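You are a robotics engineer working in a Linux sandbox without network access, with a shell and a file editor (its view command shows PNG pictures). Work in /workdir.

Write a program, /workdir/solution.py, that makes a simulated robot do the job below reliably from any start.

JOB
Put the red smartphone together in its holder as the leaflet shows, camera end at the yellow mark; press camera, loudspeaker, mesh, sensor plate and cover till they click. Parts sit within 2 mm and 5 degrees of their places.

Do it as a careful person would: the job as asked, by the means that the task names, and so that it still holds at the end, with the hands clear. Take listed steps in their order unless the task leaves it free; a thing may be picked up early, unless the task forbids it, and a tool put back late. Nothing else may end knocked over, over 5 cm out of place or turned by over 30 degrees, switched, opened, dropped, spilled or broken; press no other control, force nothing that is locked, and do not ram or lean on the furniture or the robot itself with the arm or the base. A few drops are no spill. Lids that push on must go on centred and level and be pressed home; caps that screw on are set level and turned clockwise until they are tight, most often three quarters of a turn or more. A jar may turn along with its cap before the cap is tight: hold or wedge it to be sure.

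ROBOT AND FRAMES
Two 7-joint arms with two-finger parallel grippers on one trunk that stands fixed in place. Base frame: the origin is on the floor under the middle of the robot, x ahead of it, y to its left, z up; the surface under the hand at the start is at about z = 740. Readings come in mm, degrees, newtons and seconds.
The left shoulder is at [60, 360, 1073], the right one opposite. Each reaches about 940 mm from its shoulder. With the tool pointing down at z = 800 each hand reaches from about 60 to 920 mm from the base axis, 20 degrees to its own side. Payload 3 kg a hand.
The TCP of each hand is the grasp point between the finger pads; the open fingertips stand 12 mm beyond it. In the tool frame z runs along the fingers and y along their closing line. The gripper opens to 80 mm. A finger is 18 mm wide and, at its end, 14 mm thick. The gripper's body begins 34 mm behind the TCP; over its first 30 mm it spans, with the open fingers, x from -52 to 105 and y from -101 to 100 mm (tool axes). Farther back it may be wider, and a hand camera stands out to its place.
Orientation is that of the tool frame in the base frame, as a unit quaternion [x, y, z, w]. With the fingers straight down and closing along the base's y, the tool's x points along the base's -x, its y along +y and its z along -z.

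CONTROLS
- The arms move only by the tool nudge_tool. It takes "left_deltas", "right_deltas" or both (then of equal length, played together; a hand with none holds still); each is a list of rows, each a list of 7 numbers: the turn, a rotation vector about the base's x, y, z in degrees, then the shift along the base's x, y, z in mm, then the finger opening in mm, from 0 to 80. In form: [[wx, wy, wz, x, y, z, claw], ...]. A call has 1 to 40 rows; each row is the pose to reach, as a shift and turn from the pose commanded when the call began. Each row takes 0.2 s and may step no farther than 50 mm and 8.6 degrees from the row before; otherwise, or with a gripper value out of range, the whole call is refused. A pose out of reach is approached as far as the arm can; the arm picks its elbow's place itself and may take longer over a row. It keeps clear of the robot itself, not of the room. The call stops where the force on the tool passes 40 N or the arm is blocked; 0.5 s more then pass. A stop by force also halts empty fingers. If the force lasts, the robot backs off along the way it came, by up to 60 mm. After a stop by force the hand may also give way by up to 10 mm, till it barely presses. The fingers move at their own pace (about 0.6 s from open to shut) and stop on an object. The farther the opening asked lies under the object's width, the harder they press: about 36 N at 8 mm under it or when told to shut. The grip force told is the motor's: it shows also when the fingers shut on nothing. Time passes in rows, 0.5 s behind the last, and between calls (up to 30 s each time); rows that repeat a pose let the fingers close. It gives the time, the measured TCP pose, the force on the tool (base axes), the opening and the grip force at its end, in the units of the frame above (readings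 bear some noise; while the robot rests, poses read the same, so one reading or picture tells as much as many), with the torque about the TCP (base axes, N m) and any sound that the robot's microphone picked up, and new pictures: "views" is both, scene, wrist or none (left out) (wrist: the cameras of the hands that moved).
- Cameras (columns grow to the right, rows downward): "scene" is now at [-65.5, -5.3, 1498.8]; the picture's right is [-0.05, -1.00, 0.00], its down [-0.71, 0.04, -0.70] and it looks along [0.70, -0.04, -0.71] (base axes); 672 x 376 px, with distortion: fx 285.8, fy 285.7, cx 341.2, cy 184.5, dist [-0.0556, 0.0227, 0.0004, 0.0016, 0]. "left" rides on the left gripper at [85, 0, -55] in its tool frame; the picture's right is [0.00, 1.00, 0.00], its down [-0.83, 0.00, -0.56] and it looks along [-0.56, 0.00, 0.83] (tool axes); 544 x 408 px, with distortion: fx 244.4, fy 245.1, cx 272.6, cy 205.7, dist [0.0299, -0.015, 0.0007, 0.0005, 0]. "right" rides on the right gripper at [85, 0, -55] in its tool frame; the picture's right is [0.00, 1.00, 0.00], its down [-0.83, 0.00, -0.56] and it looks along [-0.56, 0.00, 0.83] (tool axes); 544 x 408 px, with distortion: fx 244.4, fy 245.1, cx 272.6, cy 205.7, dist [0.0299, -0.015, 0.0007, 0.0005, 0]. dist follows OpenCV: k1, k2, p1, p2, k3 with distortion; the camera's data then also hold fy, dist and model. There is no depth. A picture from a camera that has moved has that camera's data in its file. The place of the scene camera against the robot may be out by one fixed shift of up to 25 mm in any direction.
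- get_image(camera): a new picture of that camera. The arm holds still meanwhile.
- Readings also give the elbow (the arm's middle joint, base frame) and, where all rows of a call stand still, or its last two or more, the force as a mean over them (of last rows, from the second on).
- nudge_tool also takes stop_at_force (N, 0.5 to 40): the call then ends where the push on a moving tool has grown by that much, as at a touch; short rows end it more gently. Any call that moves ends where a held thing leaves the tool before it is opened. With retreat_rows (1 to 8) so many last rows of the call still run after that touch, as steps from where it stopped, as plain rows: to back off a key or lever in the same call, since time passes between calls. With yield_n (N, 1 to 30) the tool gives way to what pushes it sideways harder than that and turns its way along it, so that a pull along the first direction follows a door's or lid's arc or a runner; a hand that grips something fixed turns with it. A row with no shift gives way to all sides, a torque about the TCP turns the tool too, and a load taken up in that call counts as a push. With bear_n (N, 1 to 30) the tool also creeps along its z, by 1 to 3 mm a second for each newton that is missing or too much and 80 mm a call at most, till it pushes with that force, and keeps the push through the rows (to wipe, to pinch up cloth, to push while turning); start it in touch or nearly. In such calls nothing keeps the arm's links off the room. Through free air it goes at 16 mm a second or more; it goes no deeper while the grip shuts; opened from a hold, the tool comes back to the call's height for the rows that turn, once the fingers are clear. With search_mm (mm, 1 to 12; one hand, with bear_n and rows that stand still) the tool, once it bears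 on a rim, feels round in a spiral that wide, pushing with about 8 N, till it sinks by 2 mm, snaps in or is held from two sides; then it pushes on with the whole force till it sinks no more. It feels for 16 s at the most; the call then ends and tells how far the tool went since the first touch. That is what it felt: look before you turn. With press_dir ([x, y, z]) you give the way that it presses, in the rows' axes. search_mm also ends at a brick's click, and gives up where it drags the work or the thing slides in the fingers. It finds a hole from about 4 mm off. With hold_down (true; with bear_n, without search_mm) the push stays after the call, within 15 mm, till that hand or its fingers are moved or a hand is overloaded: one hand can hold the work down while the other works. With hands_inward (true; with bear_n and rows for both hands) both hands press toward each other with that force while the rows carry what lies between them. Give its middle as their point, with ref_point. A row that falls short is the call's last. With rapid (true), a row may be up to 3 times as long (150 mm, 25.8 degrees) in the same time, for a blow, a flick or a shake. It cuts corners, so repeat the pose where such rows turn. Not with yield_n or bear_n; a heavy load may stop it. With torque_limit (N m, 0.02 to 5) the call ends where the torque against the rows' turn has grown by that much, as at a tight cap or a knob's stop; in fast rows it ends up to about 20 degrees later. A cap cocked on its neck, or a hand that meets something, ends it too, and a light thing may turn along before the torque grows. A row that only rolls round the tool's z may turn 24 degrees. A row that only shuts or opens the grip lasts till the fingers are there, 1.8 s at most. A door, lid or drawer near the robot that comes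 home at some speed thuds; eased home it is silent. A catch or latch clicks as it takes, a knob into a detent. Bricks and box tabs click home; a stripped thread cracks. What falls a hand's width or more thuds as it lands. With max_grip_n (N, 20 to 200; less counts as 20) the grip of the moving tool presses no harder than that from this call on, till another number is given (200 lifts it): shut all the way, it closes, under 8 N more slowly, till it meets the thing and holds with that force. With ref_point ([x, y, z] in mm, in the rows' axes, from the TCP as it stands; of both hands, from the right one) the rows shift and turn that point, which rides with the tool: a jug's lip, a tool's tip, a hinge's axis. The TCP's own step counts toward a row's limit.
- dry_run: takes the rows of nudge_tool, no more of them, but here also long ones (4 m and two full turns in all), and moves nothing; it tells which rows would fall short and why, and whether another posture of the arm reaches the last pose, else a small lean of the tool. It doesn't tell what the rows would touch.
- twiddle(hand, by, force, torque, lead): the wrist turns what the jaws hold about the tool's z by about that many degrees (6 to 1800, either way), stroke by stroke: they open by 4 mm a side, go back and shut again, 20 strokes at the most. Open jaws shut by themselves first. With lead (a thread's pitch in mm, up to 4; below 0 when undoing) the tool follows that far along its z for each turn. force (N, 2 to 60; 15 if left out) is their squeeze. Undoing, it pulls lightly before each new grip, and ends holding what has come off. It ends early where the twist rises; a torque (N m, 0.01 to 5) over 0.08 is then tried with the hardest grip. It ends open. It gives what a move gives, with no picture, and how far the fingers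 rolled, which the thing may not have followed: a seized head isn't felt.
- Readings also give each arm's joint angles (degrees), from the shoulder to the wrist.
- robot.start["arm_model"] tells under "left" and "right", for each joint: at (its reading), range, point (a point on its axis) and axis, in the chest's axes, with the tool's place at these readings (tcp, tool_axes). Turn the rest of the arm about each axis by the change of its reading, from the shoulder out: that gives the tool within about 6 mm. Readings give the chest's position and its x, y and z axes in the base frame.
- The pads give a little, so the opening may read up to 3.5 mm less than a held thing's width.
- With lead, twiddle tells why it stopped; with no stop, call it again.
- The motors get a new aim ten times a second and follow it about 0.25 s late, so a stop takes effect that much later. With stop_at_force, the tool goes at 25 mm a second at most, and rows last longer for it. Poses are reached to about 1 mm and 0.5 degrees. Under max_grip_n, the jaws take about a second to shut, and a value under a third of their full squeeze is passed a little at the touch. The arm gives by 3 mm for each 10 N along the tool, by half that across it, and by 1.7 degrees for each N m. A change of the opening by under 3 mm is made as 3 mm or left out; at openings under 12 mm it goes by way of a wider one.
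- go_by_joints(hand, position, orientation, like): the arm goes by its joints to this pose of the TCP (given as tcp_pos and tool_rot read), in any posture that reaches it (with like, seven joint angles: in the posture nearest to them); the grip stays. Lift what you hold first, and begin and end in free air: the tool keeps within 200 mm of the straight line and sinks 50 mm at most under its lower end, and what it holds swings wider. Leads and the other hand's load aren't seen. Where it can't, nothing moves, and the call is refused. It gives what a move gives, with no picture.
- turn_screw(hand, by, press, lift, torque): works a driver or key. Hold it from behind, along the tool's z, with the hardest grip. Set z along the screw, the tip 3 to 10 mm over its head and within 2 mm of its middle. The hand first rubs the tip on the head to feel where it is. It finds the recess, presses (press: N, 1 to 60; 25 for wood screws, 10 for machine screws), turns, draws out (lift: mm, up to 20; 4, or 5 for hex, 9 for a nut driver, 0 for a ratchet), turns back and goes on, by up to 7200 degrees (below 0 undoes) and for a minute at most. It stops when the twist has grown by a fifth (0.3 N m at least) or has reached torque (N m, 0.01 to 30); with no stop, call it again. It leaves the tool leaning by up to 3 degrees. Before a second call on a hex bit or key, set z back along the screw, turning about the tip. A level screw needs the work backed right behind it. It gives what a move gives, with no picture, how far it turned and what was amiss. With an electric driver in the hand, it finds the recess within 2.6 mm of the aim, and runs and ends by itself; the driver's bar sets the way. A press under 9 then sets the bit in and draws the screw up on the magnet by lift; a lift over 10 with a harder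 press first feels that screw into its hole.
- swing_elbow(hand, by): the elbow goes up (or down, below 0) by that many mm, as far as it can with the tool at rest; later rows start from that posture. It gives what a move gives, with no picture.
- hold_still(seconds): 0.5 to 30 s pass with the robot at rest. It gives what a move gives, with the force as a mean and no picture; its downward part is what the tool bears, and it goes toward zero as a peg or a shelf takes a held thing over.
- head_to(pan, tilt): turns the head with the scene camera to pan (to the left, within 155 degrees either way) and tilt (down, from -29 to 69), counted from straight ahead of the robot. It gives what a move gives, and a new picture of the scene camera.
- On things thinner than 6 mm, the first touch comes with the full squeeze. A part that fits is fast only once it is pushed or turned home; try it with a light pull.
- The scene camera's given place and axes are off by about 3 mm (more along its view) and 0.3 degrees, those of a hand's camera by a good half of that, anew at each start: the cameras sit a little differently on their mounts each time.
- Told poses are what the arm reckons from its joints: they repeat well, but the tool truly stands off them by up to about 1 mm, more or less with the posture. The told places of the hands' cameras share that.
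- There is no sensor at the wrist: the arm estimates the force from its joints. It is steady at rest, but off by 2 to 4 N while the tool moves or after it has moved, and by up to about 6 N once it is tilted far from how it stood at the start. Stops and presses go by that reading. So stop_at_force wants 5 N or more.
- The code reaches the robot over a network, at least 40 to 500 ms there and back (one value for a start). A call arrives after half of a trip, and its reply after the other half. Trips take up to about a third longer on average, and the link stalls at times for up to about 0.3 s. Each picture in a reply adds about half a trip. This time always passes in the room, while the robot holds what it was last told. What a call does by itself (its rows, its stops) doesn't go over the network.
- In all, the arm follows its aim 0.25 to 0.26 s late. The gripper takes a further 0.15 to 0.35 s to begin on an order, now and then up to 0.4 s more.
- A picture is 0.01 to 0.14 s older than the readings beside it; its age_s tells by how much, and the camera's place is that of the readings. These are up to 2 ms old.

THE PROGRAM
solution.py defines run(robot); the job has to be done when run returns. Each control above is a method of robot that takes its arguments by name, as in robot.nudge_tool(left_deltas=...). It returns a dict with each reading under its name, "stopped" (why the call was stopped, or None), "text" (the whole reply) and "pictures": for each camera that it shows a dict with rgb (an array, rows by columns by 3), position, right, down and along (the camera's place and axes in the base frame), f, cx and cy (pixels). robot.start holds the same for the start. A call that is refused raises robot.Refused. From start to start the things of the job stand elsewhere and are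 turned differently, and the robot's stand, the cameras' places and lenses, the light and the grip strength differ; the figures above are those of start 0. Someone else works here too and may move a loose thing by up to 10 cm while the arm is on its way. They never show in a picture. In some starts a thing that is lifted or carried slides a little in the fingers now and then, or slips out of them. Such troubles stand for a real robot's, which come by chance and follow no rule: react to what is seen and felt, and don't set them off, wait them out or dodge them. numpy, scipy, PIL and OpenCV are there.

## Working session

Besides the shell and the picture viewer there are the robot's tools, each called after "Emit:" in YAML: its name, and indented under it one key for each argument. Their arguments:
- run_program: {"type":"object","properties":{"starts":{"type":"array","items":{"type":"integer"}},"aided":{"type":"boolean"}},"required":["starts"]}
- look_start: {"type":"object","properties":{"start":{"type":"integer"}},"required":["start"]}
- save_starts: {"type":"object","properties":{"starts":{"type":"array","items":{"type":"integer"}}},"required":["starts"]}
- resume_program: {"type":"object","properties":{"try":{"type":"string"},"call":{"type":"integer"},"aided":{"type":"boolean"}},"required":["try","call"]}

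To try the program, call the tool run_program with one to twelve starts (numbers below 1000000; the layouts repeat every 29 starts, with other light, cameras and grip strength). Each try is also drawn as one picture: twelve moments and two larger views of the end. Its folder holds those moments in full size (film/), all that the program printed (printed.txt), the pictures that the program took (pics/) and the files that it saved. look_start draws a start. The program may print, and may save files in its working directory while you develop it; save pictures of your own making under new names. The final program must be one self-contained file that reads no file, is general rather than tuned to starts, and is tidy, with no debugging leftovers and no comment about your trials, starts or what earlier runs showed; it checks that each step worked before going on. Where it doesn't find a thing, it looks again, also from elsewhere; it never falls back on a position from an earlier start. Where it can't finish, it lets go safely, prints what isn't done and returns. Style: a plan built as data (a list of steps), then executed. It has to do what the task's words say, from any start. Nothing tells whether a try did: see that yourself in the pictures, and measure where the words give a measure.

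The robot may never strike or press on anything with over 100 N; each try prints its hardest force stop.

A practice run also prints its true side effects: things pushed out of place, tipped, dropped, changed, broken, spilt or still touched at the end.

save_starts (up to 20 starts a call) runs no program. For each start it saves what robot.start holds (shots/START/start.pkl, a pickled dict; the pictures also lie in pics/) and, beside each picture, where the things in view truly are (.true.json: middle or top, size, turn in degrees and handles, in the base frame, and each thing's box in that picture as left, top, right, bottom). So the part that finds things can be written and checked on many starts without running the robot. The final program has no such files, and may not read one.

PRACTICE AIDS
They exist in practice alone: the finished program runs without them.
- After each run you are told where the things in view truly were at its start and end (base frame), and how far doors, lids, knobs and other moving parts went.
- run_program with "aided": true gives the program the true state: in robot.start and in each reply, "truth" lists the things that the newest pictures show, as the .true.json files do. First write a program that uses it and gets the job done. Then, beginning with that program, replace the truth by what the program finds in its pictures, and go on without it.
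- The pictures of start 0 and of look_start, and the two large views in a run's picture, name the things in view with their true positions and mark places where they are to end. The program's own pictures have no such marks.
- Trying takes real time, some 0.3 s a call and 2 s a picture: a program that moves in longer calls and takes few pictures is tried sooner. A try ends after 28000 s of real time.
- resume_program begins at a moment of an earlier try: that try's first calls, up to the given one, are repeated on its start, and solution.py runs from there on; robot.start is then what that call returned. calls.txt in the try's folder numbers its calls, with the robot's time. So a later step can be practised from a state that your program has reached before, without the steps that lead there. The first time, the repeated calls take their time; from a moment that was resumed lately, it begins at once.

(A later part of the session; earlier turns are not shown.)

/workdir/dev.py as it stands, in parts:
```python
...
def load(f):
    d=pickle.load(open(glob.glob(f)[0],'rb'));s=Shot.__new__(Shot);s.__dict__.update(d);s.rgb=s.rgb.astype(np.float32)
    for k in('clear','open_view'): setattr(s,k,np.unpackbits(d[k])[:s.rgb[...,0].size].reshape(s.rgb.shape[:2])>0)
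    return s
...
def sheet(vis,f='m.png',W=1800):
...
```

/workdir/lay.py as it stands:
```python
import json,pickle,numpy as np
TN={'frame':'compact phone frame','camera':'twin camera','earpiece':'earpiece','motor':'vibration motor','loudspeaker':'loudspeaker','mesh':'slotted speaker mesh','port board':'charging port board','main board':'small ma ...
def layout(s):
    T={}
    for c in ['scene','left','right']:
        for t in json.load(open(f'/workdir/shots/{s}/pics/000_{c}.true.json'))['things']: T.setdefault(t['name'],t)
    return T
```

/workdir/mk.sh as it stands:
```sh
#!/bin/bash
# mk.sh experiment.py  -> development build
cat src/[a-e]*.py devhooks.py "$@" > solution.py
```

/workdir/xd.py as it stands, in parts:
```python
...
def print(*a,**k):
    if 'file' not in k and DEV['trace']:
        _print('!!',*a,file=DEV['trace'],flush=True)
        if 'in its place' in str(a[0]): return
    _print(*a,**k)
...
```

```bash
cd /workdir/runs/016_start2 && sed -n '/===== battery/,$p' trace.txt | cut -c1-200 | grep -v 'spot\|phone' | head -90; grep -n 'stopped\|heard' log.txt | cut -c1-330
```

```text
#210 ===== battery real 200
#210 lead [ 819.83 -134.82  750.      0.      0.    -90.  ] 0.71
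#211    [s078] ([819.0, -136.0, 753.0], -90.0, 0, [750.0, 756.0])
#211   above right [ 0.   0.   2.5  0.   0.  90. ] 65.4 0 [ 817.3  -135.89  750.      0.      0.    -89.44] 0.41
#212    [s079] ([819.0, -136.0, 753.0], -90.0, 0, [750.0, 756.0])
#212   both [ 817.87 -135.8   749.33    0.36   -0.07  -89.5 ] 0.47 lift 0.21
#212   SITS? [105.98  80.38  -5.73   0.     0.     0.57] lift 0.0
#215   at grip True [-0.14 -0.48 -0.27  0.11 -0.    0.05]
#216   gap 50.5 [2.2 0.4 1.4]
#216    [s080] ([819.0, -136.0, 753.0], -90.0, 0, [750.0, 756.0])
#216   held [-0.02 -0.01  0.67  1.09 -0.    0.  ] 0.29
#218    [s081] ([777.0, -32.0, 780.0], -90.0, 1, [776.0, 783.0])
#219    [s082] ([739.0, -32.0, 765.0], -90.0, 1, [762.0, 769.0])
#219   held [ 0.01  0.    0.01 -0.48  0.   -0.  ] 0.33
#226   placed True [-0.11  0.04  0.87  0.04 -0.12 -0.04] [-0.8 -1.7  0.2]
#229    [s083] ([739.0, -30.0, 758.0], -90.0, 0, [755.0, 761.0])
#229   above right [ 0.   0.   2.5  0.   0.  90. ] 56.4 0 [738.09 -29.91 754.74   0.     0.   -90.27] 0.3
#230    [s084] ([739.0, -30.0, 758.0], -90.0, 0, [755.0, 761.0])
#230   both [738.04 -29.89 755.12   0.3   -0.1  -90.24] 0.3 lift 0.19
#230   SITS? [ 0.11  0.25 -0.06  0.3  -0.1   0.01] lift 0.19
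!! battery: in its place
#230 ===== cover real 219
#230 lead [866.39  97.9  740.     0.     0.    10.  ] 0.7
#233    [s085] ([873.0, 94.0, 745.0], 12.0, 0, [740.0, 750.0])
#233   above left None 0 None [873.68  94.65 740.     0.     0.    12.47] 0.23
#234    [s086] ([873.0, 94.0, 745.0], 12.0, 0, [740.0, 750.0])
#234   both [873.69  94.56 739.13   0.15   0.5   12.54] 0.22 lift 0.41
#234   SITS? [-124.95  125.64  -14.66    0.      0.    102.79] lift 0.0
#240    [s087] ([860.0, 97.0, 745.0], 12.0, 0, [740.0, 750.0])
#240   above left [  0.    48.     6.35   0.   -15.   -90.  ] 76.06862914212559 None [ 859.03  100.7   739.13    0.      0.   -168.25] 0.15
#241    [s088] ([860.0, 97.0, 745.0], 12.0, 0, [740.0, 750.0])
#242    [s089] ([860.0, 97.0, 745.0], 12.0, 0, [740.0, 750.0])
#243    [s090] ([860.0, 97.0, 745.0], 12.0, 0, [740.0, 750.0])
#244    [s091] ([860.0, 97.0, 745.0], 12.0, 0, [740.0, 750.0])
#246    [s092] ([860.0, 97.0, 745.0], 12.0, 0, [740.0, 750.0])
#247    [s093] ([860.0, 97.0, 745.0], 12.0, 0, [740.0, 750.0])
#248    [s094] ([860.0, 97.0, 745.0], 12.0, 0, [740.0, 750.0])
#249    [s095] ([860.0, 97.0, 745.0], 12.0, 0, [740.0, 750.0])
#249 lead [853.07  99.48 740.     0.     0.    10.  ] 0.79
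#251    [s096] ([860.0, 97.0, 745.0], 12.0, 0, [740.0, 750.0])
#251   above left [ 0.   38.4   7.71 -0.   25.   90.  ] 72.0 None [860.    97.61 740.     0.     0.    11.93] 0.44
#252    [s097] ([860.0, 97.0, 745.0], 12.0, 0, [740.0, 750.0])
#252   both [859.91  97.93 738.8   -0.4    0.35  11.98] 0.42 lift 0.61
#252   SITS? [-128.25  111.85  -14.98   -0.59   -0.11  102.24] lift 0.61
#254   at grip True [ 0.42  0.05 -0.26 -0.11 -0.07  0.18]
#255   gap 57.1 [0.3 0.9 0.9]
#255    [s098] ([860.0, 97.0, 745.0], 12.0, 0, [740.0, 750.0])
#255   held [ 0.06 -0.    0.01  0.3  -0.    0.  ] 0.18
!! cover: the left arm was stopped (stopped in row 10 (left hand): the held thing left the tool; the commanded pose is now the measured one); trying again
#263    [s099] ([613.0, -73.0, 747.0], 180.0, 2, [740.0, 753.0])
#263   above left [ 0.   48.    8.35 -0.   30.   90.  ] 72.0 None [859.91  97.93 738.8   -0.4    0.35  11.98] 0
#264    [s100] ([613.0, -73.0, 747.0], 180.0, 2, [740.0, 753.0])
#265    [s101] ([613.0, -73.0, 747.0], 180.0, 2, [740.0, 753.0])
#266    [s102] ([613.0, -73.0, 747.0], 180.0, 2, [740.0, 753.0])
#267    [s103] ([613.0, -73.0, 747.0], 180.0, 2, [740.0, 753.0])
#269    [s104] ([613.0, -73.0, 747.0], 180.0, 2, [740.0, 753.0])
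#270    [s105] ([613.0, -73.0, 747.0], 180.0, 2, [740.0, 753.0])
#271    [s106] ([613.0, -73.0, 747.0], 180.0, 2, [740.0, 753.0])
#272    [s107] ([613.0, -73.0, 747.0], 180.0, 2, [740.0, 753.0])
#272 lead [610.61 -72.39 740.     0.     0.   180.  ] 0.76
#273    [s108] ([613.0, -73.0, 747.0], 180.0, 2, [740.0, 753.0])
#273   above right [  0.    0.    4.2   0.    0.  -90. ] 72.0 0 [ 613.19  -72.1   740.      0.      0.   -179.77] 0.25
#274    [s109] ([613.0, -73.0, 747.0], 180.0, 2, [740.0, 753.0])
#274   both [613.12 -73.06 741.01   1.29   1.07 179.79] 0.34 lift 1.94
#274   SITS? [  43.82 -134.18  -12.77    1.86   -0.17  -89.96] lift 1.94
#276   at grip True [ 0.43  0.25 -0.08 -0.18 -0.09  0.26]
#277   gap 57.1 [-1.2 -1.2  4.1]
#277    [s110] ([614.0, -73.0, 747.0], 179.0, 2, [740.0, 754.0])
#277   held [ 0.11 -0.    0.28 -0.16 -0.   -0.  ] 0.25
#279    [s111] ([744.0, -31.0, 779.0], -91.0, 0, [774.0, 784.0])
#280    [s112] ([748.0, -29.0, 770.0], -91.0, 0, [765.0, 775.0])
#280   held [-0.05  0.    0.04 -0.02  0.    0.  ] 0.34
#282   placed False [-0.22  0.83  5.6   0.53 -0.34  0.03] [-0.2 -0.9  3.8]
#286    [s113] ([748.0, -29.0, 764.0], -90.0, 9, [754.0, 773.0])
#286   above right [ 0.   0.   4.2  0.   0.  90. ] 63.0 0 [748.37 -28.63 753.53   0.     0.   -89.38] -0.05
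#287    [s114] ([748.0, -29.0, 764.0], -90.0, 9, [754.0, 773.0])
#288    [s115] ([748.0, -29.0, 764.0], -90.0, 9, [754.0, 773.0])
#289    [s116] ([748.0, -29.0, 764.0], -90.0, 9, [754.0, 773.0])
#290    [s117] ([748.0, -29.0, 764.0], -90.0, 9, [754.0, 773.0])
#292    [s118] ([748.0, -29.0, 764.0], -90.0, 9, [754.0, 773.0])
#293    [s119] ([748.0, -29.0, 764.0], -90.0, 9, [754.0, 773.0])
#294    [s120] ([748.0, -29.0, 764.0], -90.0, 9, [754.0, 773.0])
#295    [s121] ([748.0, -29.0, 764.0], -90.0, 9, [754.0, 773.0])
#295 lead [762.35 280.34 740.     0.     0.    80.  ] 0.21
#296    [s122] ([748.0, -29.0, 764.0], -90.0, 9, [754.0, 773.0])
#296   above left [  0.    0.    4.2   0.    0.  -90. ] 72.0 0 [762.35 280.34 740.     0.     0.    80.  ] 0
#296 lead [748.38 -19.41 740.     0.     0.    90.  ] 0.43
#297    [s123] ([748.0, -29.0, 764.0], -90.0, 9, [754.0, 773.0])
#297   above left [  0.    0.    4.2   0.    0.  -90. ] 63.0 0 [739.2  -40.07 740.     0.     0.    89.58] 0.01
#298    [s124] ([748.0, -29.0, 764.0], -90.0, 9, [754.0, 773.0])
59:#59 nudge_tool right t=123.2 real=60/1.0 (10, array([-0., -0., -0.,  0.,  0.,  0.,  0.])) {'bear_n': 22, 'press_dir': [0, 0, -1]} at [805.6, -15.7, 775.4] F [-7.8, -4.6, 22.1] w 0.0 0.5 right joints allow a turn about the tool's z of: [100.0, -250.0] | heard: snap
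113:#113 nudge_tool right t=228.8 real=113/1.3 (10, array([0., 0., 0., 0., 0., 0., 0.])) {'bear_n': 22, 'press_dir': [0, 0, -1]} at [698.5, -43.4, 771.6] F [-6.4, -1.9, 20.5] w 0.0 32.2 right joints allow a turn about the tool's z of: [110.0, -260.0] | heard: snap
139:#139 nudge_tool right t=277.0 real=134/1.1 (10, array([-0., -0.,  0.,  0.,  0.,  0.,  0.])) {'bear_n': 22, 'press_dir': [0, 0, -1]} at [695.3, -43.1, 773.5] F [-5.3, -3.2, 22.1] w 0.0 7.4 right joints allow a turn about the tool's z of: [110.0, -260.0] | heard: snap
207:#207 nudge_tool right t=398.4 real=198/1.4 (10, array([-0.,  0., -0.,  0.,  0.,  0.,  0.])) {'bear_n': 22, 'press_dir': [0, 0, -1]} at [781.0, -28.7, 773.2] F [-7.5, -5.3, 21.1] w 0.0 7.0 right joints allow a turn about the tool's z of: [100.0, -240.0] | heard: snap
258:#258 nudge_tool left t=513.7 real=251/1.1 (10, array([ 13.1 ,  18.19, -38.25, -51.34, -51.06, -24.79,   0.  ])) {} at [613.9, -82.8, 767.2] F [0.7, 2.1, -0.6] w 48.3 0.0 left joints allow a turn about the tool's z of: [180.0, -170.0] | stopped in row 10 (left hand): the held thing left the tool; the commanded pose is now the
259:#259 nudge_tool left t=514.9 real=252/0.4 (7, array([ -0.  ,   0.  ,   0.  ,   0.  ,   0.  , -16.83,   0.  ])) {'stop_at_force': 6} at [614.0, -83.4, 766.6] F [1.2, 1.5, -0.4] w 17.8 0.1 left joints allow a turn about the tool's z of: [180.0, -170.0] | stopped in row 3 (left hand): the force on the tool changed by as much as
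282:#282 nudge_tool right t=572.9 real=285/1.3 (4, array([ 0.34, -0.04,  0.42, -0.28, -1.41, -7.91,  0.  ])) {'stop_at_force': 12} at [749.1, -29.5, 775.1] F [-0.2, -0.9, 3.8] w 57.3 19.4 right joints allow a turn about the tool's z of: [280.0, -70.0] | stopped in row 4 (right hand): the force on the tool changed by as much as w
```

```bash
cd /workdir/runs/016_start2 && sed -n '255,260p;278,286p' log.txt | cut -c1-420; ls; ls film
```

```text
#255 nudge_tool left t=503.4 real=247/1.1 (5, array([-0., -0.,  0.,  0.,  0.,  0.,  0.])) {'max_grip_n': 20, 'views': 'wrist'} at [848.9, 150.7, 757.7] F [0.3, 0.9, 0.9] w 57.1 17.9 left joints allow a turn about the tool's z of: [320.0, -30.0]
#256 nudge_tool left t=504.9 real=248/0.5 (3, array([-0., -0.,  0.,  0.,  0.,  6.,  0.])) {} at [848.7, 151.0, 762.9] F [0.3, 0.4, -2.2] w 57.1 17.7 left joints allow a turn about the tool's z of: [320.0, -30.0]
#257 nudge_tool left t=510.9 real=250/2.5 (27, array([  25.79,  -15.16, -151.05, -183.82, -182.7 ,   28.8 ,    0.  ])) {} at [664.5, -31.7, 791.2] F [1.0, 0.8, 0.8] w 57.4 18.7 left joints allow a turn about the tool's z of: [220.0, -140.0]
#258 nudge_tool left t=513.7 real=251/1.1 (10, array([ 13.1 ,  18.19, -38.25, -51.34, -51.06, -24.79,   0.  ])) {} at [613.9, -82.8, 767.2] F [0.7, 2.1, -0.6] w 48.3 0.0 left joints allow a turn about the tool's z of: [180.0, -170.0] | stopped in row 10 (left hand): the held thing left the tool; the commanded pose is now the measured one
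#259 nudge_tool left t=514.9 real=252/0.4 (7, array([ -0.  ,   0.  ,   0.  ,   0.  ,   0.  , -16.83,   0.  ])) {'stop_at_force': 6} at [614.0, -83.4, 766.6] F [1.2, 1.5, -0.4] w 17.8 0.1 left joints allow a turn about the tool's z of: [180.0, -170.0] | stopped in row 3 (left hand): the force on the tool changed by as much as was asked; the commanded pose now lies on the row's line, as far along as the tool got
#260 nudge_tool left t=516.7 real=252/0.6 (5, array([-0. , -0. ,  0. ,  0. ,  0. ,  0. , 22.8])) {} at [614.1, -83.4, 766.6] F [1.2, 1.4, -1.6] w 22.8 0.1 left joints allow a turn about the tool's z of: [180.0, -170.0]
#278 nudge_tool right t=562.4 real=275/0.9 (3, array([0., 0., 0., 0., 0., 6., 0.])) {} at [613.1, -72.8, 763.0] F [-1.5, -0.8, 1.6] w 57.1 18.0 right joints allow a turn about the tool's z of: [210.0, -180.0]
#279 nudge_tool right t=566.0 real=278/3.0 (15, array([ -0.02,   1.66,  89.96, 131.4 ,  43.05,  26.57,   0.  ])) {'views': 'wrist'} at [743.7, -30.3, 789.3] F [-0.3, -0.5, 0.7] w 57.1 18.3 right joints allow a turn about the tool's z of: [280.0, -70.0]
#280 nudge_tool right t=568.2 real=280/1.8 (2, array([ 0.  , -0.  ,  0.25,  4.39, -0.01, -9.02,  0.  ])) {'views': 'wrist'} at [747.7, -28.9, 780.4] F [-0.9, -2.6, 0.7] w 57.1 18.0 right joints allow a turn about the tool's z of: [280.0, -70.0]
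#281 nudge_tool right t=571.3 real=284/1.8 (4, array([-0.  , -0.01, -0.03,  0.07, -0.12, -7.58,  0.  ])) {'stop_at_force': 12} at [748.7, -28.4, 777.9] F [-2.4, -2.5, 9.9] w 57.1 18.9 right joints allow a turn about the tool's z of: [280.0, -70.0]
#282 nudge_tool right t=572.9 real=285/1.3 (4, array([ 0.34, -0.04,  0.42, -0.28, -1.41, -7.91,  0.  ])) {'stop_at_force': 12} at [749.1, -29.5, 775.1] F [-0.2, -0.9, 3.8] w 57.3 19.4 right joints allow a turn about the tool's z of: [280.0, -70.0] | stopped in row 4 (right hand): the force on the tool changed by as much as was asked; the commanded pose now lies on the row's line, as far along as the tool got
#283 nudge_tool right t=574.9 real=286/1.5 (5, array([ 0. , -0. , -0. ,  0. ,  0. ,  0. , 62.3])) {} at [749.2, -29.7, 774.1] F [-0.4, -0.4, 2.9] w 62.2 0.0 right joints allow a turn about the tool's z of: [280.0, -70.0]
#284 nudge_tool right t=575.9 real=287/0.7 (2, array([ 0. , -0. , -0. ,  0. ,  0. ,  6. , 62.3])) {} at [749.0, -29.9, 779.6] F [1.5, 0.0, 2.3] w 62.2 0.1 right joints allow a turn about the tool's z of: [280.0, -70.0]
#285 nudge_tool right t=581.1 real=289/1.9 (22, array([   1.32,   -0.33, -156.55,    1.72,   -0.2 ,    8.85,   80.  ])) {} at [750.5, -30.3, 788.1] F [0.0, -0.3, 1.6] w 80.0 0.1 right joints allow a turn about the tool's z of: [130.0, -230.0]
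#286 nudge_tool right t=582.5 real=290/1.0 (4, array([  0.07,   0.09, -23.48,   0.33,   0.08,   0.46,  80.  ])) {'views': 'wrist'} at [751.2, -30.4, 789.7] F [-2.6, 1.1, -0.2] w 80.0 0.0 right joints allow a turn about the tool's z of: [100.0, -250.0]
calls.txt
film
film.png
log.txt
pics
printed.txt
s001_start.pkl
s002_start.pkl
s003_start.pkl
s004_start.pkl
s005_start.pkl
s006_frame.pkl
s007_frame.pkl
s008_frame.pkl
s009_frame.pkl
s010_frame.pkl
s011_frame.pkl
s012_frame.pkl
s013_frame.pkl
s014_frame.pkl
s015_frame.pkl
s016_frame.pkl
s017_frame.pkl
s018_frame.pkl
s019_frame.pkl
s020_frame.pkl
s021_camera.pkl
s022_camera.pkl
s023_camera.pkl
s024_camera.pkl
s025_camera.pkl
s026_camera.pkl
s027_camera.pkl
s028_earpiece.pkl
s029_earpiece.pkl
s030_earpiece.pkl
s031_earpiece.pkl
s032_earpiece.pkl
s033_earpiece.pkl
s034_earpiece.pkl
s035_motor.pkl
s036_motor.pkl
s037_motor.pkl
s038_motor.pkl
s039_motor.pkl
s040_motor.pkl
s041_motor.pkl
s042_loudspeaker.pkl
s043_loudspeaker.pkl
s044_loudspeaker.pkl
s045_loudspeaker.pkl
s046_loudspeaker.pkl
s047_loudspeaker.pkl
s048_loudspeaker.pkl
s049_mesh.pkl
s050_mesh.pkl
s051_mesh.pkl
s052_mesh.pkl
s053_mesh.pkl
s054_mesh.pkl
s055_mesh.pkl
s056_mesh.pkl
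s057_port_board.pkl
s058_port_board.pkl
s059_port_board.pkl
s060_port_board.pkl
s061_port_board.pkl
s062_port_board.pkl
s063_port_board.pkl
s064_main_board.pkl
s065_main_board.pkl
s066_main_board.pkl
s067_main_board.pkl
s068_main_board.pkl
s069_main_board.pkl
s070_main_board.pkl
s071_sensor_plate.pkl
s072_sensor_plate.pkl
s073_sensor_plate.pkl
s074_sensor_plate.pkl
s075_sensor_plate.pkl
s076_sensor_plate.pkl
s077_sensor_plate.pkl
s078_battery.pkl
s079_battery.pkl
s080_battery.pkl
s081_battery.pkl
s082_battery.pkl
s083_battery.pkl
s084_battery.pkl
s085_cover.pkl
s086_cover.pkl
s087_cover.pkl
s088_cover.pkl
s089_cover.pkl
s090_cover.pkl
s091_cover.pkl
s092_cover.pkl
s093_cover.pkl
s094_cover.pkl
s095_cover.pkl
s096_cover.pkl
s097_cover.pkl
s098_cover.pkl
s099_cover.pkl
s100_cover.pkl
s101_cover.pkl
s102_cover.pkl
s103_cover.pkl
s104_cover.pkl
s105_cover.pkl
s106_cover.pkl
s107_cover.pkl
s108_cover.pkl
s109_cover.pkl
s110_cover.pkl
s111_cover.pkl
s112_cover.pkl
s113_cover.pkl
s114_cover.pkl
s115_cover.pkl
s116_cover.pkl
s117_cover.pkl
s118_cover.pkl
s119_cover.pkl
s120_cover.pkl
s121_cover.pkl
s122_cover.pkl
s123_cover.pkl
s124_cover.pkl
s125_cover.pkl
s126_cover.pkl
s127_cover.pkl
s128_cover.pkl
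s129_cover.pkl
s130_cover.pkl
s131_cover.pkl
s132_cover.pkl
s133_cover.pkl
s134_cover.pkl
s135_cover.pkl
s136_cover.pkl
s137_cover.pkl
s138_cover.pkl
s139_cover.pkl
s140_cover.pkl
s141_cover.pkl
s142_cover.pkl
s143_cover.pkl
s144_cover.pkl
s145_cover.pkl
s146_cover.pkl
s147_cover.pkl
s148_cover.pkl
s149_cover.pkl
s150_cover.pkl
s151_cover.pkl
s152_cover.pkl
s153_cover.pkl
s154_cover.pkl
solution.py
trace.txt
00_0s.png
01_35s.png
02_59s.png
03_99s.png
04_131s.png
05_186s.png
06_236s.png
07_325s.png
08_402s.png
09_556s.png
10_657s.png
11_734s.png
```

```bash
cd /workdir && cat > v3.py <<'E'
from dev import *
import sys
# v3.py run n1 n2 ... : plain shots
run=sys.argv[1];vis=[]
for n in sys.argv[2:]:
    s=load(f'runs/{run}/s{int(n):03d}_*');im=(255*np.clip(s.rgb/255,0,1)**.7).astype(np.uint8)[:330][::-1,::-1].copy()
    cv2.putText(im,n,(3,18),0,.6,(255,255,0),2);vis.append(im)
sheet(vis,W=1700)
E
python v3.py 016_start2 87 98 109 111 112 113
```

```text
(no output)
```

View /workdir/m.png

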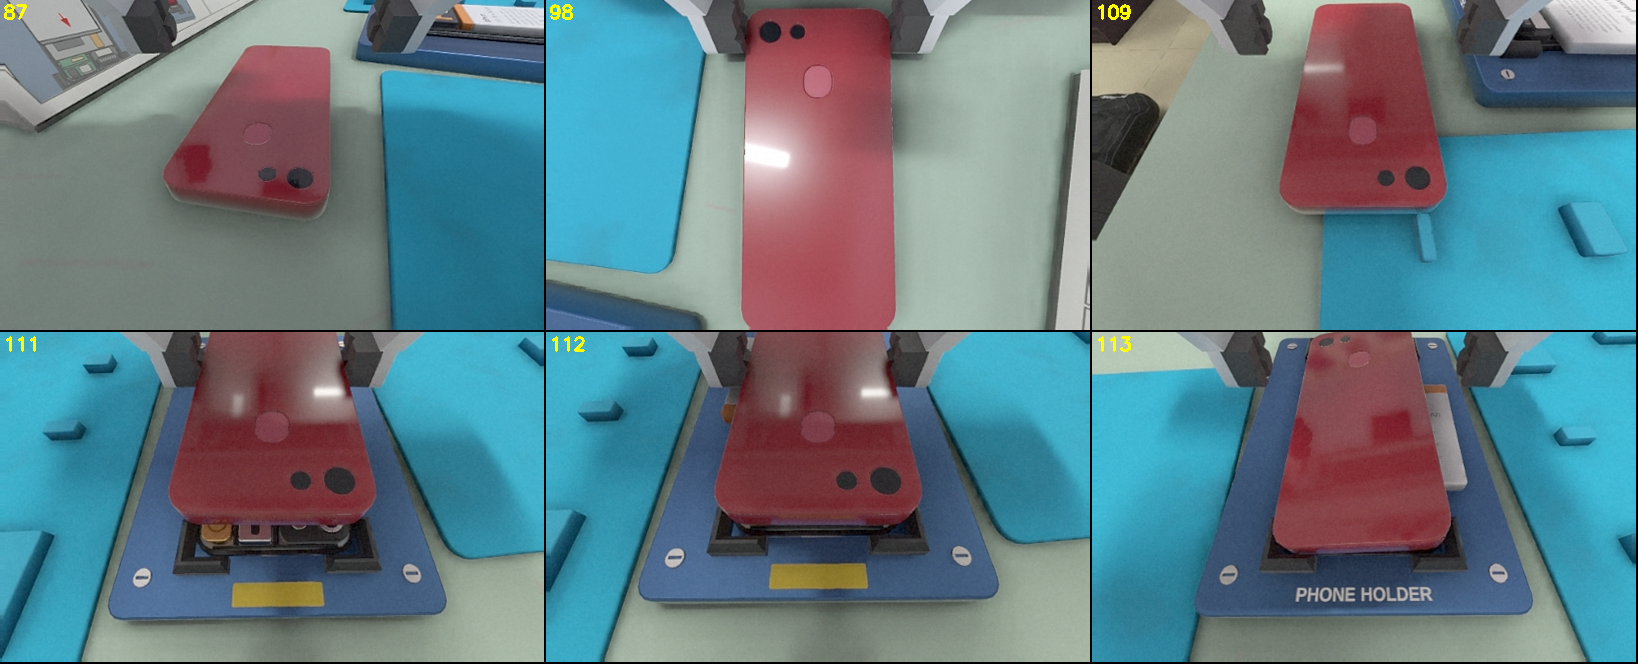

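```bash
cd /workdir/runs/016_start13 && sed -n '/===== main/,$p' trace.txt | cut -c1-200 | grep -v 'spot' | head -32; grep -n -B4 'left the tool' log.txt | cut -c1-230; cd ../016_start5;  sed -n '/===== motor/,$p' trace.txt | cut -c1-200 | grep -v 'spot' | head -50; grep -n -B4 'left the tool' log.txt | cut -c1-230; cd ../016_start28; tail -8 log.txt | cut -c1-400
```

```text
#153 ===== main board real 150
#153 lead [ 806.57 -154.38  750.      0.      0.    -90.  ] 0.69
#154    [s063] ([809.0, -154.0, 752.0], -86.0, 0, [750.0, 754.0])
#154   above right [  0.     0.     4.44   0.    20.   -90.  ] 62.0 0 [ 808.55 -154.23  750.      0.      0.    -86.49] 0.71
#155    [s064] ([809.0, -154.0, 752.0], -86.0, 0, [750.0, 754.0])
#155   both [ 808.53 -154.12  750.17    0.48    0.3   -86.51] 0.69 lift 0.22
#155   SITS? [223.9   30.79  -5.04   0.     0.     3.83] lift 0.0
#157   at grip True [ 0.07 -0.16  0.23 -0.12  0.06 -0.14]
#158   gap 47.0 [0.1 0.6 0.2]
#158    [s065] ([809.0, -154.0, 753.0], -86.0, 2, [750.0, 755.0])
#158   held [-0.09 -0.    0.31 -0.28  0.   -0.  ] 0.46
#160    [s066] ([720.0, 71.0, 774.0], -90.0, 1, [771.0, 776.0])
#160   phone 1 [747.36  70.37 752.67   0.     0.   -90.39] 0.8
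#161    [s067] ([779.0, 70.0, 764.0], -90.0, 1, [762.0, 767.0])
#161   held [ 0.04  0.    0.13 -0.21  0.   -0.  ] 0.36
#161   phone 1 [747.31  70.55 752.53   0.     0.   -90.45] 0.63
#164   placed True [ 0.21  0.1   0.81 -0.28  0.15  0.25] [ 0.1 -1.3  1. ]
!! main board: the right arm was stopped (stopped in row 3 (right hand): the held thing left the tool; the commanded pose is now the measured one); trying again
#169 lead [ 806.57 -154.38  750.      0.      0.    -90.  ] 0.69
#170    [s068] ([778.0, 73.0, 763.0], -84.0, 5, [759.0, 767.0])
#170   above right [  0.     0.     4.44   0.    20.   -90.  ] 62.0 0 [ 806.57 -154.38  750.      0.      0.    -90.  ] 0
#170 lead [734.32 359.44 750.     0.     0.    90.  ] 0.44
#173    [s069] ([778.0, 73.0, 763.0], -84.0, 5, [759.0, 767.0])
#173   above left [  0.    0.    1.6   0.    0.  -90. ] 62.0 0 [745.7  363.87 750.     0.     0.    93.85] 0.04
#174    [s070] ([778.0, 73.0, 763.0], -84.0, 5, [759.0, 767.0])
#175    [s071] ([778.0, 73.0, 763.0], -84.0, 5, [759.0, 767.0])
#176    [s072] ([778.0, 73.0, 763.0], -84.0, 5, [759.0, 767.0])
#177    [s073] ([778.0, 73.0, 763.0], -84.0, 5, [759.0, 767.0])
#179    [s074] ([778.0, 73.0, 763.0], -84.0, 5, [759.0, 767.0])
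#180    [s075] ([778.0, 73.0, 763.0], -84.0, 5, [759.0, 767.0])
#181    [s076] ([778.0, 73.0, 763.0], -84.0, 5, [759.0, 767.0])
#182    [s077] ([778.0, 73.0, 763.0], -84.0, 5, [759.0, 767.0])
163-#163 nudge_tool right t=333.6 real=162/0.7 (3, array([ 0.  ,  0.  ,  0.  , -0.  ,  0.08, -0.  ,  0.  ])) {'stop_at_force': 12} at [775.4, 70.0, 774.0] F [-0.1, -1.3, -1.1] w 47.0 17.9 right joints allow a turn about the tool's
164-#164 nudge_tool right t=334.7 real=162/0.5 (2, array([ 0.  ,  0.  ,  0.  , -0.  ,  0.06, -2.98,  0.  ])) {'stop_at_force': 12} at [775.5, 70.0, 771.4] F [0.1, -1.3, 1.0] w 47.0 17.6 right joints allow a turn about the tool's z
165-#165 nudge_tool right t=336.9 real=163/1.2 (5, array([ 0.,  0.,  0.,  0.,  0.,  0., 52.])) {} at [775.1, 70.7, 770.5] F [0.1, -2.5, -0.8] w 53.9 12.1 right joints allow a turn about the tool's z of: [270.0, -80.0]
166-#166 nudge_tool right t=338.0 real=164/0.7 (2, array([ 0.  ,  0.  ,  0.  ,  0.  ,  0.  ,  9.39, 52.  ])) {} at [774.9, 70.8, 780.0] F [0.4, 0.1, -1.3] w 53.9 12.2 right joints allow a turn about the tool's z of: [270.0, -80.0]
167:#167 nudge_tool right t=339.1 real=165/0.7 (24, array([  31.06,    5.62, -147.82, -214.39, -361.68,  187.69,   52.  ])) {} at [775.5, 70.0, 838.9] F [1.5, -1.0, -0.7] w 51.0 0.1 right joints allow a turn about the tool's z of:
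#74 ===== motor real 75
#74 lead [ 603.62 -183.47  750.      0.      0.     80.  ] 0.95
#75    [s035] ([604.0, -184.0, 752.0], -97.0, 0, [750.0, 755.0])
#75   above left [ 1.8   0.    3.52  0.   -5.    0.  ] 26.8 9 [ 602.82 -183.07  750.      0.      0.     83.6 ] 0.67
#76    [s036] ([604.0, -184.0, 752.0], -97.0, 0, [750.0, 755.0])
#76   both [ 602.87 -183.83  748.68    1.28   -2.77  -95.86] 0.77 lift 0.39
#76   SITS? [ 183.71 -196.89   -5.85    0.      0.     -5.86] lift 0.0
#78   at grip True [-0.2   0.05 -0.03 -0.08 -0.13  0.1 ]
#79   gap 11.8 [-1.1  0.8  1.8]
#79    [s037] ([604.0, -184.0, 753.0], -96.0, 0, [750.0, 755.0])
#79   held [-0.   -0.04 -0.06  0.   -2.73  0.  ] 0.7
!! motor: the left arm was stopped (stopped in row 9 (left hand): the held thing left the tool; the commanded pose is now the measured one); trying again
#84    [s038] ([755.0, -83.0, 745.0], -94.0, 0, [743.0, 748.0])
#84   above left [ 1.8   0.    3.52  0.   -5.    0.  ] 26.8 9 [ 602.87 -183.83  748.68    0.      0.    -95.83] 0
#85    [s039] ([755.0, -83.0, 745.0], -94.0, 0, [743.0, 748.0])
#86    [s040] ([755.0, -83.0, 745.0], -94.0, 0, [743.0, 748.0])
#87    [s041] ([755.0, -83.0, 745.0], -94.0, 0, [743.0, 748.0])
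#88    [s042] ([755.0, -83.0, 745.0], -94.0, 0, [743.0, 748.0])
#90    [s043] ([755.0, -83.0, 745.0], -94.0, 0, [743.0, 748.0])
#91    [s044] ([755.0, -83.0, 745.0], -94.0, 0, [743.0, 748.0])
#92    [s045] ([755.0, -83.0, 745.0], -94.0, 0, [743.0, 748.0])
#93    [s046] ([755.0, -83.0, 745.0], -94.0, 0, [743.0, 748.0])
#93 lead [751.72 -82.97 750.     0.     0.    90.  ] 0.94
#94    [s047] ([755.0, -83.0, 745.0], -94.0, 0, [743.0, 748.0])
#94   above right [  1.8    0.     3.52   0.    -5.   180.  ] 26.8 7 [755.22 -85.57 750.     0.     0.    86.57] 0.53
#95    [s048] ([755.0, -83.0, 745.0], -94.0, 0, [743.0, 748.0])
#95   both [755.47 -82.93 743.88   0.69   2.43 -93.79] 0.73 lift 0.3
#95   SITS? [ 82.89 -44.25 -10.64   0.     0.    -3.84] lift 0.0
#97   at grip False [-5.26  0.42 -7.08  0.78  0.38 -0.44]
!! motor: the fingers did not get down beside it; trying again
#100    [s049] ([755.0, -84.0, 745.0], -94.0, 0, [743.0, 748.0])
#100   above right [  1.8    0.     4.24   0.   -10.   180.  ] 26.8 7 [756.7  -83.38 743.88   0.     0.    86.48] 0.66
#101    [s050] ([755.0, -84.0, 745.0], -94.0, 0, [743.0, 748.0])
#101   both [756.9  -82.87 743.51   3.07   4.54 -95.16] 0.5 lift 0.75
#101   SITS? [ 82.82 -42.81 -11.01   3.27   4.4   -5.3 ] lift 0.75
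#103   at grip False [-3.06  0.44 -9.53  0.37  0.05 -0.21]
!! motor: the fingers did not get down beside it; trying again
#106    [s051] ([756.0, -84.0, 745.0], -94.0, 0, [743.0, 748.0])
#106   above right [  1.8    0.     4.24   0.   -10.   180.  ] 26.8 7 [755.52 -82.95 743.51   0.     0.    86.28] 0.77
#107    [s052] ([756.0, -84.0, 745.0], -94.0, 0, [743.0, 748.0])
#107   both [755.72 -82.67 743.28   1.7    2.12 -94.92] 0.66 lift 0.38
#107   SITS? [ 82.62 -44.   -11.24   0.     0.    -4.98] lift 0.0
#109   at grip False [-5.63  1.18 -8.18  0.85  0.27 -0.06]
!! motor: the fingers did not get down beside it; trying again
#112    [s053] ([756.0, -84.0, 745.0], -94.0, 0, [743.0, 748.0])
#112   above right [  1.8    0.     4.95   0.   -15.   180.  ] 26.8 7 [755.78 -83.66 743.28   0.     0.    86.19] 0.76
#113    [s054] ([756.0, -84.0, 745.0], -94.0, 0, [743.0, 748.0])
#113   both [755.81 -84.06 744.04   0.75   1.5  -94.67] 0.68 lift 0.22
#113   SITS? [ 84.01 -43.9  -10.49   0.     0.    -4.71] lift 0.0
#115   at grip False [-4.62  1.08 -8.72  0.41  0.22 -0.24]
77-#77 nudge_tool left t=160.9 real=80/0.6 (8, array([-0.  , -0.  ,  4.17,  0.19, -0.7 ,  0.01, 26.8 ])) {} at [603.1, -184.5, 778.6] F [-0.4, -0.9, 2.4] w 27.7 0.0 left joints allow a turn about the tool's z of: [180.0, -180.0]
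78-#78 nudge_tool left t=162.8 real=80/0.5 (6, array([ -0.  ,   0.  ,  -0.  ,  -0.08,  -0.03, -14.55,  26.8 ])) {'stop_at_force': 12} at [602.7, -184.8, 764.2] F [-1.1, 0.7, 1.7] w 27.7 0.0 left joints allow a turn about the tool'
79-#79 nudge_tool left t=165.3 real=81/1.1 (5, array([-0.,  0., -0.,  0.,  0.,  0.,  0.])) {'max_grip_n': 20, 'views': 'wrist'} at [602.7, -184.8, 764.2] F [-1.1, 0.8, 1.8] w 11.8 16.8 left joints allow a turn about the tool's z o
80-#80 nudge_tool left t=166.7 real=82/0.6 (3, array([-0.,  0., -0.,  0.,  0.,  6.,  0.])) {} at [602.9, -184.7, 770.5] F [-0.8, 0.5, -0.2] w 11.8 16.6 left joints allow a turn about the tool's z of: [180.0, -180.0]
81:#81 nudge_tool left t=169.0 real=83/1.2 (9, array([ -0.51, -14.38,   6.39, 187.28, 128.12,  23.9 ,   0.  ])) {'views': 'wrist'} at [787.8, -58.1, 794.7] F [-0.8, 1.6, 0.5] w 0.0 0.1 left joints allow a turn about the tool's z o
#157 nudge_tool right t=342.1 real=162/0.7 (4, array([  0.1 ,  -0.21,  17.23, -31.27,  51.47,  -8.1 ,  78.  ])) {'views': 'wrist'} at [508.1, 215.0, 794.1] F [-0.5, -0.3, -1.1] w 78.3 0.0 right hand out of reach, approached as far as the arm can: row 1 (row 1: the arm would meet the other arm; short by 20.0 mm and 6.0 degrees) | right joints allow a turn about the tool's z of: [100.0, 0.0]
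#158 nudge_tool right t=343.2 real=163/0.6 (4, array([  0.1 ,  -0.21,  17.23, -31.27,  51.47,  -8.1 ,  78.  ])) {'views': 'wrist'} at [508.1, 215.0, 794.1] F [-0.5, -0.2, -1.1] w 78.3 0.1 right hand out of reach, approached as far as the arm can: row 1 (row 1: the arm would meet the other arm; short by 20.0 mm and 6.0 degrees) | right joints allow a turn about the tool's z of: [100.0, 0.0]
#159 nudge_tool right t=345.1 real=163/0.5 (5, array([ 0.,  0.,  0.,  0.,  0.,  0., 80.])) {} at [508.1, 215.0, 794.1] F [-0.5, -0.3, -1.1] w 78.3 0.1 right joints allow a turn about the tool's z of: [100.0, 0.0]
#160 nudge_tool right t=346.1 real=164/0.3 (2, array([ 0.,  0.,  0.,  0.,  0.,  6., 80.])) {} at [508.0, 215.1, 795.4] F [-0.8, -0.4, -1.0] w 78.3 0.0 right hand out of reach, approached as far as the arm can: row 1 (row 1: the arm would meet the other arm; short by 5.0 mm and 0.0 degrees) | right joints allow a turn about the tool's z of: [90.0, 0.0]
#161 nudge_tool right t=347.1 real=164/0.3 (2, array([ 0. ,  0. ,  0. ,  0.1, -0.1,  4.7, 80. ])) {} at [507.9, 215.0, 795.2] F [-0.8, -0.5, -1.0] w 78.3 0.0 right hand out of reach, approached as far as the arm can: row 1 (row 1: the arm would meet the other arm; short by 5.0 mm and 0.0 degrees) | right joints allow a turn about the tool's z of: [90.0, 0.0]
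#162 nudge_tool right t=348.1 real=164/0.3 (2, array([ 0. ,  0. ,  0. ,  0.2, -0. ,  4.9, 80. ])) {} at [507.9, 215.0, 795.2] F [-0.8, -0.4, -1.0] w 78.3 0.0 right hand out of reach, approached as far as the arm can: row 1 (row 1: the arm would meet the other arm; short by 5.0 mm and 0.0 degrees) | right joints allow a turn about the tool's z of: [90.0, 0.0]
#163 nudge_tool right t=349.1 real=165/0.4 (18, array([  -0.  ,   -0.23,  -32.77,   12.1 , -575.11,  196.8 ,   80.  ])) {} at [507.9, 215.0, 795.2] F [-0.8, -0.5, -1.0] w 78.3 0.1 right hand out of reach, approached as far as the arm can: row 1 (row 1: the arm would meet the other arm; short by 23.0 mm and 0.0 degrees) | right joints allow a turn about the tool's z of: [90.0, 0.0]
#164 nudge_tool right t=353.1 real=166/1.3 (15, array([  -0.  ,   -0.23,  -32.77,   12.1 , -575.11,  196.8 ,   80.  ])) {} at [519.8, -360.1, 991.9] F [0.7, 0.8, -1.8] w 78.3 0.0 right joints allow a turn about the tool's z of: [110.0, -250.0]
```

```bash
cd /workdir/runs/016_start28 && sed -n '/===== main/,$p' trace.txt | cut -c1-200 | head -40; grep -n 'short' log.txt | head -3| cut -c1-450; cd /workdir; python - <<'E'
from lay import *
import json
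for s in (0,5,28):
    print(json.load(open(f'/workdir/shots/{s}/pics/000_scene.true.json'))['things'][0])
E
```

```text
#150 ===== main board real 156
#150 lead [442.12 225.11 750.     0.     0.   -40.  ] 0.43
!! main board: the right arm fell short; trying again
#155 lead [442.12 225.11 750.     0.     0.   -40.  ] 0.43
!! main board: the right arm fell short; trying again
!! Stopped: the right arm fell short. Not done: main board, sensor plate, battery, cover.
!! calls 164 real 166
151:#151 nudge_tool right t=333.2 real=158/1.5 (17, array([  -0.  ,    0.  ,   95.58, -174.25,  282.9 ,    8.12,   78.  ])) {'views': 'wrist'} at [508.3, 215.1, 788.8] F [0.3, 0.2, -0.4] w 78.3 0.0 right hand out of reach, approached as far as the arm can: row 12 (row 12: the arm would meet the other arm; short by 5.0 mm and 1.0 degrees) | right joints allow a turn about the tool's z of: [120.0, -250.0]
152:#152 nudge_tool right t=334.4 real=159/0.6 (4, array([ -0.01,  -0.26,  17.26, -31.46,  51.37,  -2.8 ,  78.  ])) {'views': 'wrist'} at [508.0, 215.2, 788.7] F [0.6, 0.4, -0.2] w 78.3 0.0 right hand out of reach, approached as far as the arm can: row 1 (row 1: the arm would meet the other arm; short by 20.0 mm and 6.0 degrees) | right joints allow a turn about the tool's z of: [120.0, -250.0]
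153:#153 nudge_tool right t=335.5 real=159/0.6 (4, array([  0.1 ,  -0.21,  17.23, -31.16,  51.27,  -2.7 ,  78.  ])) {'views': 'wrist'} at [508.0, 215.2, 788.7] F [0.6, 0.4, -0.2] w 78.3 0.1 right hand out of reach, approached as far as the arm can: row 1 (row 1: the arm would meet the other arm; short by 20.0 mm and 6.0 degrees) | right joints allow a turn about the tool's z of: [120.0, -250.0]
{'name': 'compact phone frame', 'centre': [814.0, 185.0, 752.0], 'size': [58.0, 124.0, 5.0], 'yaw': -95.0, 'tilt': 0, 'foot_top_z': [750.0, 755.0], 'box': [271, 148, 290, 169]}
{'name': 'compact phone frame', 'centre': [705.0, 225.0, 752.0], 'size': [58.0, 124.0, 5.0], 'yaw': -102.0, 'tilt': 0, 'foot_top_z': [750.0, 755.0], 'box': [259, 172, 283, 195]}
{'name': 'compact phone frame', 'centre': [526.0, 131.0, 752.0], 'size': [58.0, 124.0, 5.0], 'yaw': -50.0, 'tilt': 0, 'foot_top_z': [750.0, 755.0], 'box': [282, 192, 321, 228]}
```

```bash
cd /workdir && head -c 600 runs/016_start2/calls.txt; sed -n '254,258p' runs/016_start2/calls.txt | cut -c1-200; cat > x8.py <<'E'

def run(robot):
    def show(o):
        for t in o.get('truth',[]):
            if t['name'] in('compact back cover','compact battery'): print(t['name'][8:],t['centre'],t['yaw'],t['tilt'],t['foot_top_z'],end=' ')
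        print(o['left_tcp_pos'],o['left_grip_width'])
    show(robot.nudge_tool(left_deltas=[[0,0,0,0,0,0,0]],views='wrist'))
    show(robot.nudge_tool(left_deltas=[[0,0,0,0,0,30,0]],views='wrist'))
    for k in range(6):
        show(robot.nudge_tool(left_deltas=[[0,0,-8*i,-8*i,0,0,0] for i in (1,2,3)],views='wrist'))
E
./mk.sh x8.py
```

```text
1 1.9 s nudge_tool
2 3.5 s nudge_tool
3 6.4 s nudge_tool
4 9.8 s nudge_tool
5 12.2 s nudge_tool
6 13.4 s nudge_tool
7 16.4 s nudge_tool
8 18.5 s nudge_tool
9 19.8 s nudge_tool
10 21.4 s nudge_tool
11 23.2 s nudge_tool
12 24.7 s nudge_tool
13 26.5 s nudge_tool
14 29.7 s nudge_tool
15 32.1 s nudge_tool
16 34.0 s nudge_tool
17 35.5 s nudge_tool
18 37.3 s nudge_tool
19 39.9 s nudge_tool
20 42.2 s nudge_tool
21 45.5 s nudge_tool
22 47.5 s nudge_tool
23 49.9 s nudge_tool
24 51.4 s nudge_tool
25 53.7 s nudge_tool
26 55.7 s nudge_tool
27 58.1 s nudge_tool
28 59.1 s nudge_tool
29 60.3 s nudge_tool
30 6254 501.0 s nudge_tool
255 503.4 s nudge_tool
256 504.9 s nudge_tool
257 510.9 s nudge_tool
258 513.7 s nudge_tool
```

Emit:
resume_program:
  try: "016_start2"
  call: 256
  aided: true

```text
start 2: the program ran to its end; ended at 513 s after 8 calls; force stops 0; side effects: rp cover is still touched; picture: runs/017_start2/film.png
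truly, at the start (base frame, mm): compact phone frame middle [715.0, 166.0, 752.0], turned -83.0 degrees; earpiece middle [680.0, -224.0, 752.0], turned -85.0 degrees; vibration motor middle [630.0, -226.0, 752.0], turned -91.0 degrees; charging port board middle [732.0, -222.0, 752.0], turned -91.0 degrees; small main board middle [838.0, -217.0, 752.0], turned -86.0 degrees; compact battery middle [819.0, -136.0, 753.0], turned -90.0 degrees; twin camera middle [745.0, -139.0, 753.0], turned -92.0 degrees; loudspeaker middle [689.0, -141.0, 752.0], turned -85.0 degrees; slotted speaker mesh middle [633.0, -144.0, 751.0], turned -88.0 degrees; fingerprint sensor plate middle [784.0, -219.0, 750.0], turned -90.0 degrees; compact back cover middle [873.0, 94.0, 745.0], turned 12.0 degrees; parts mat middle [718.0, 123.0, 745.0], turned -85.0 degrees; new small screen middle [640.0, -370.0, 752.0], turned -90.0 degrees; parts mat middle [731.0, -182.0, 745.0], turned -88.0 degrees; parts mat middle [728.0, -370.0, 745.0], turned -90.0 degrees; keypad middle [712.0, -505.0, 762.0], turned -90.0 degrees
truly, at the end (base frame, mm): compact phone frame middle [748.0, -30.0, 754.0], turned -90.0 degrees; earpiece middle [801.0, -37.0, 758.0], turned -90.0 degrees; vibration motor middle [800.0, -51.0, 758.0], turned -90.0 degrees; charging port board middle [698.0, -17.0, 757.0], turned -92.0 degrees; compact battery middle [739.0, -30.0, 758.0], turned -90.0 degrees; twin camera middle [800.0, -17.0, 759.0], turned -89.0 degrees; loudspeaker middle [698.0, -44.0, 758.0], turned -90.0 degrees; slotted speaker mesh middle [694.0, -44.0, 761.0], turned -90.0 degrees; fingerprint sensor plate middle [780.0, -31.0, 760.0], turned -91.0 degrees; compact back cover middle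 [778.0, 104.0, 781.0], turned -28.0 degrees; parts mat middle [718.0, 123.0, 745.0], turned -85.0 degrees; new small screen middle [640.0, -370.0, 752.0], turned -90.0 degrees; parts mat middle [728.0, -370.0, 745.0], turned -90.0 degrees; leaflet middle [1063.0, -50.0, 873.0], turned -88.0 degrees; keypad middle [712.0, -505.0, 762.0], turned -90.0 degrees; parts mat middle [731.0, -182.0, 745.0], turned -88.0 degrees
battery [739.0, -30.0, 758.0] -90.0 0 [755.0, 761.0] back cover [860.0, 97.0, 750.0] 12.0 0 [745.0, 755.0] [848.8, 150.9, 763.1] 57.1
battery [739.0, -30.0, 758.0] -90.0 0 [755.0, 761.0] back cover [859.0, 97.0, 779.0] 12.0 0 [774.0, 784.0] [848.0, 151.0, 792.5] 57.1
battery [739.0, -30.0, 758.0] -90.0 0 [755.0, 761.0] back cover [813.0, 97.0, 780.0] -12.0 0 [775.0, 785.0] [824.3, 150.9, 793.0] 57.1
battery [739.0, -30.0, 758.0] -90.0 0 [755.0, 761.0] back cover [797.0, 100.0, 780.0] -20.0 0 [776.0, 785.0] [815.7, 151.6, 793.3] 57.1
battery [739.0, -30.0, 758.0] -90.0 0 [755.0, 761.0] back cover [793.0, 100.0, 780.0] -22.0 0 [776.0, 785.0] [812.9, 151.4, 793.4] 57.1
battery [739.0, -30.0, 758.0] -90.0 0 [755.0, 761.0] back cover [789.0, 102.0, 781.0] -24.0 0 [776.0, 786.0] [810.2, 152.7, 793.5] 57.1
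battery [739.0, -30.0, 758.0] -90.0 0 [755.0, 761.0] back cover [784.0, 103.0, 781.0] -25.0 0 [776.0, 786.0] [807.1, 152.4, 793.6] 57.1
battery [739.0, -30.0, 758.0] -90.0 0 [755.0, 761.0] back cover [778.0, 104.0, 781.0] -28.0 0 [776.0, 786.0] [803.2, 152.1, 793.6] 57.1
```

```bash
cd /workdir && grep -h '#16[0-6] ' runs/016_start13/log.txt | cut -c1-200; grep -h -B1 -A1 ', 52. *\])) {} \|, 56.[0-9]*\])) {} ' runs/01[46]_start[02]/log.txt | cut -c1-190 | head -12; cat > x8.py <<'E'

def run(robot):
    def show(o):
        print(o['right_tcp_pos'],o['right_grip_width'],o['right_finger_force'],o['right_ft_force'])
        return o
    show(robot.start)
    o=show(robot.nudge_tool(right_deltas=[[0,0,0,0,0,0,52]],views='wrist'))
    for k in range(2):
        o=show(robot.nudge_tool(right_deltas=[[0,0,0,0,0,0,52]]*3,views='wrist'))
    for t in o['truth']:
        if t['name'] in('compact phone frame','small main board'): print(t)
    o=show(robot.nudge_tool(right_deltas=[[0,0,0,0,0,0,62]]*3,views='wrist'))
E
./mk.sh x8.py
```

```text
#160 nudge_tool right t=328.7 real=158/1.6 (11, array([  0.01,  -0.22,  -3.83, -88.68, 224.81,  14.47,   0.  ])) {'views': 'wrist'} at [715.7, 70.7, 787.0] F [0.3, -1.3, -1.0] w 47.0 18.2 right joints
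#161 nudge_tool right t=330.6 real=160/1.2 (5, array([ 0.  , -0.  , -0.05, 59.59, -0.34, -8.66,  0.  ])) {'views': 'wrist'} at [775.3, 70.2, 777.7] F [0.4, -0.4, -1.2] w 47.0 18.1 right joints allow a
#162 nudge_tool right t=332.3 real=161/0.8 (3, array([-0.  , -0.21, -0.06, -0.07,  0.14, -3.75,  0.  ])) {'stop_at_force': 12} at [775.4, 69.9, 774.1] F [0.1, -1.1, -0.9] w 47.0 17.4 right joints allo
#163 nudge_tool right t=333.6 real=162/0.7 (3, array([ 0.  ,  0.  ,  0.  , -0.  ,  0.08, -0.  ,  0.  ])) {'stop_at_force': 12} at [775.4, 70.0, 774.0] F [-0.1, -1.3, -1.1] w 47.0 17.9 right joints all
#164 nudge_tool right t=334.7 real=162/0.5 (2, array([ 0.  ,  0.  ,  0.  , -0.  ,  0.06, -2.98,  0.  ])) {'stop_at_force': 12} at [775.5, 70.0, 771.4] F [0.1, -1.3, 1.0] w 47.0 17.6 right joints allow
#165 nudge_tool right t=336.9 real=163/1.2 (5, array([ 0.,  0.,  0.,  0.,  0.,  0., 52.])) {} at [775.1, 70.7, 770.5] F [0.1, -2.5, -0.8] w 53.9 12.1 right joints allow a turn about the tool's z of: [
#166 nudge_tool right t=338.0 real=164/0.7 (2, array([ 0.  ,  0.  ,  0.  ,  0.  ,  0.  ,  9.39, 52.  ])) {} at [774.9, 70.8, 780.0] F [0.4, 0.1, -1.3] w 53.9 12.2 right joints allow a turn about the t
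```

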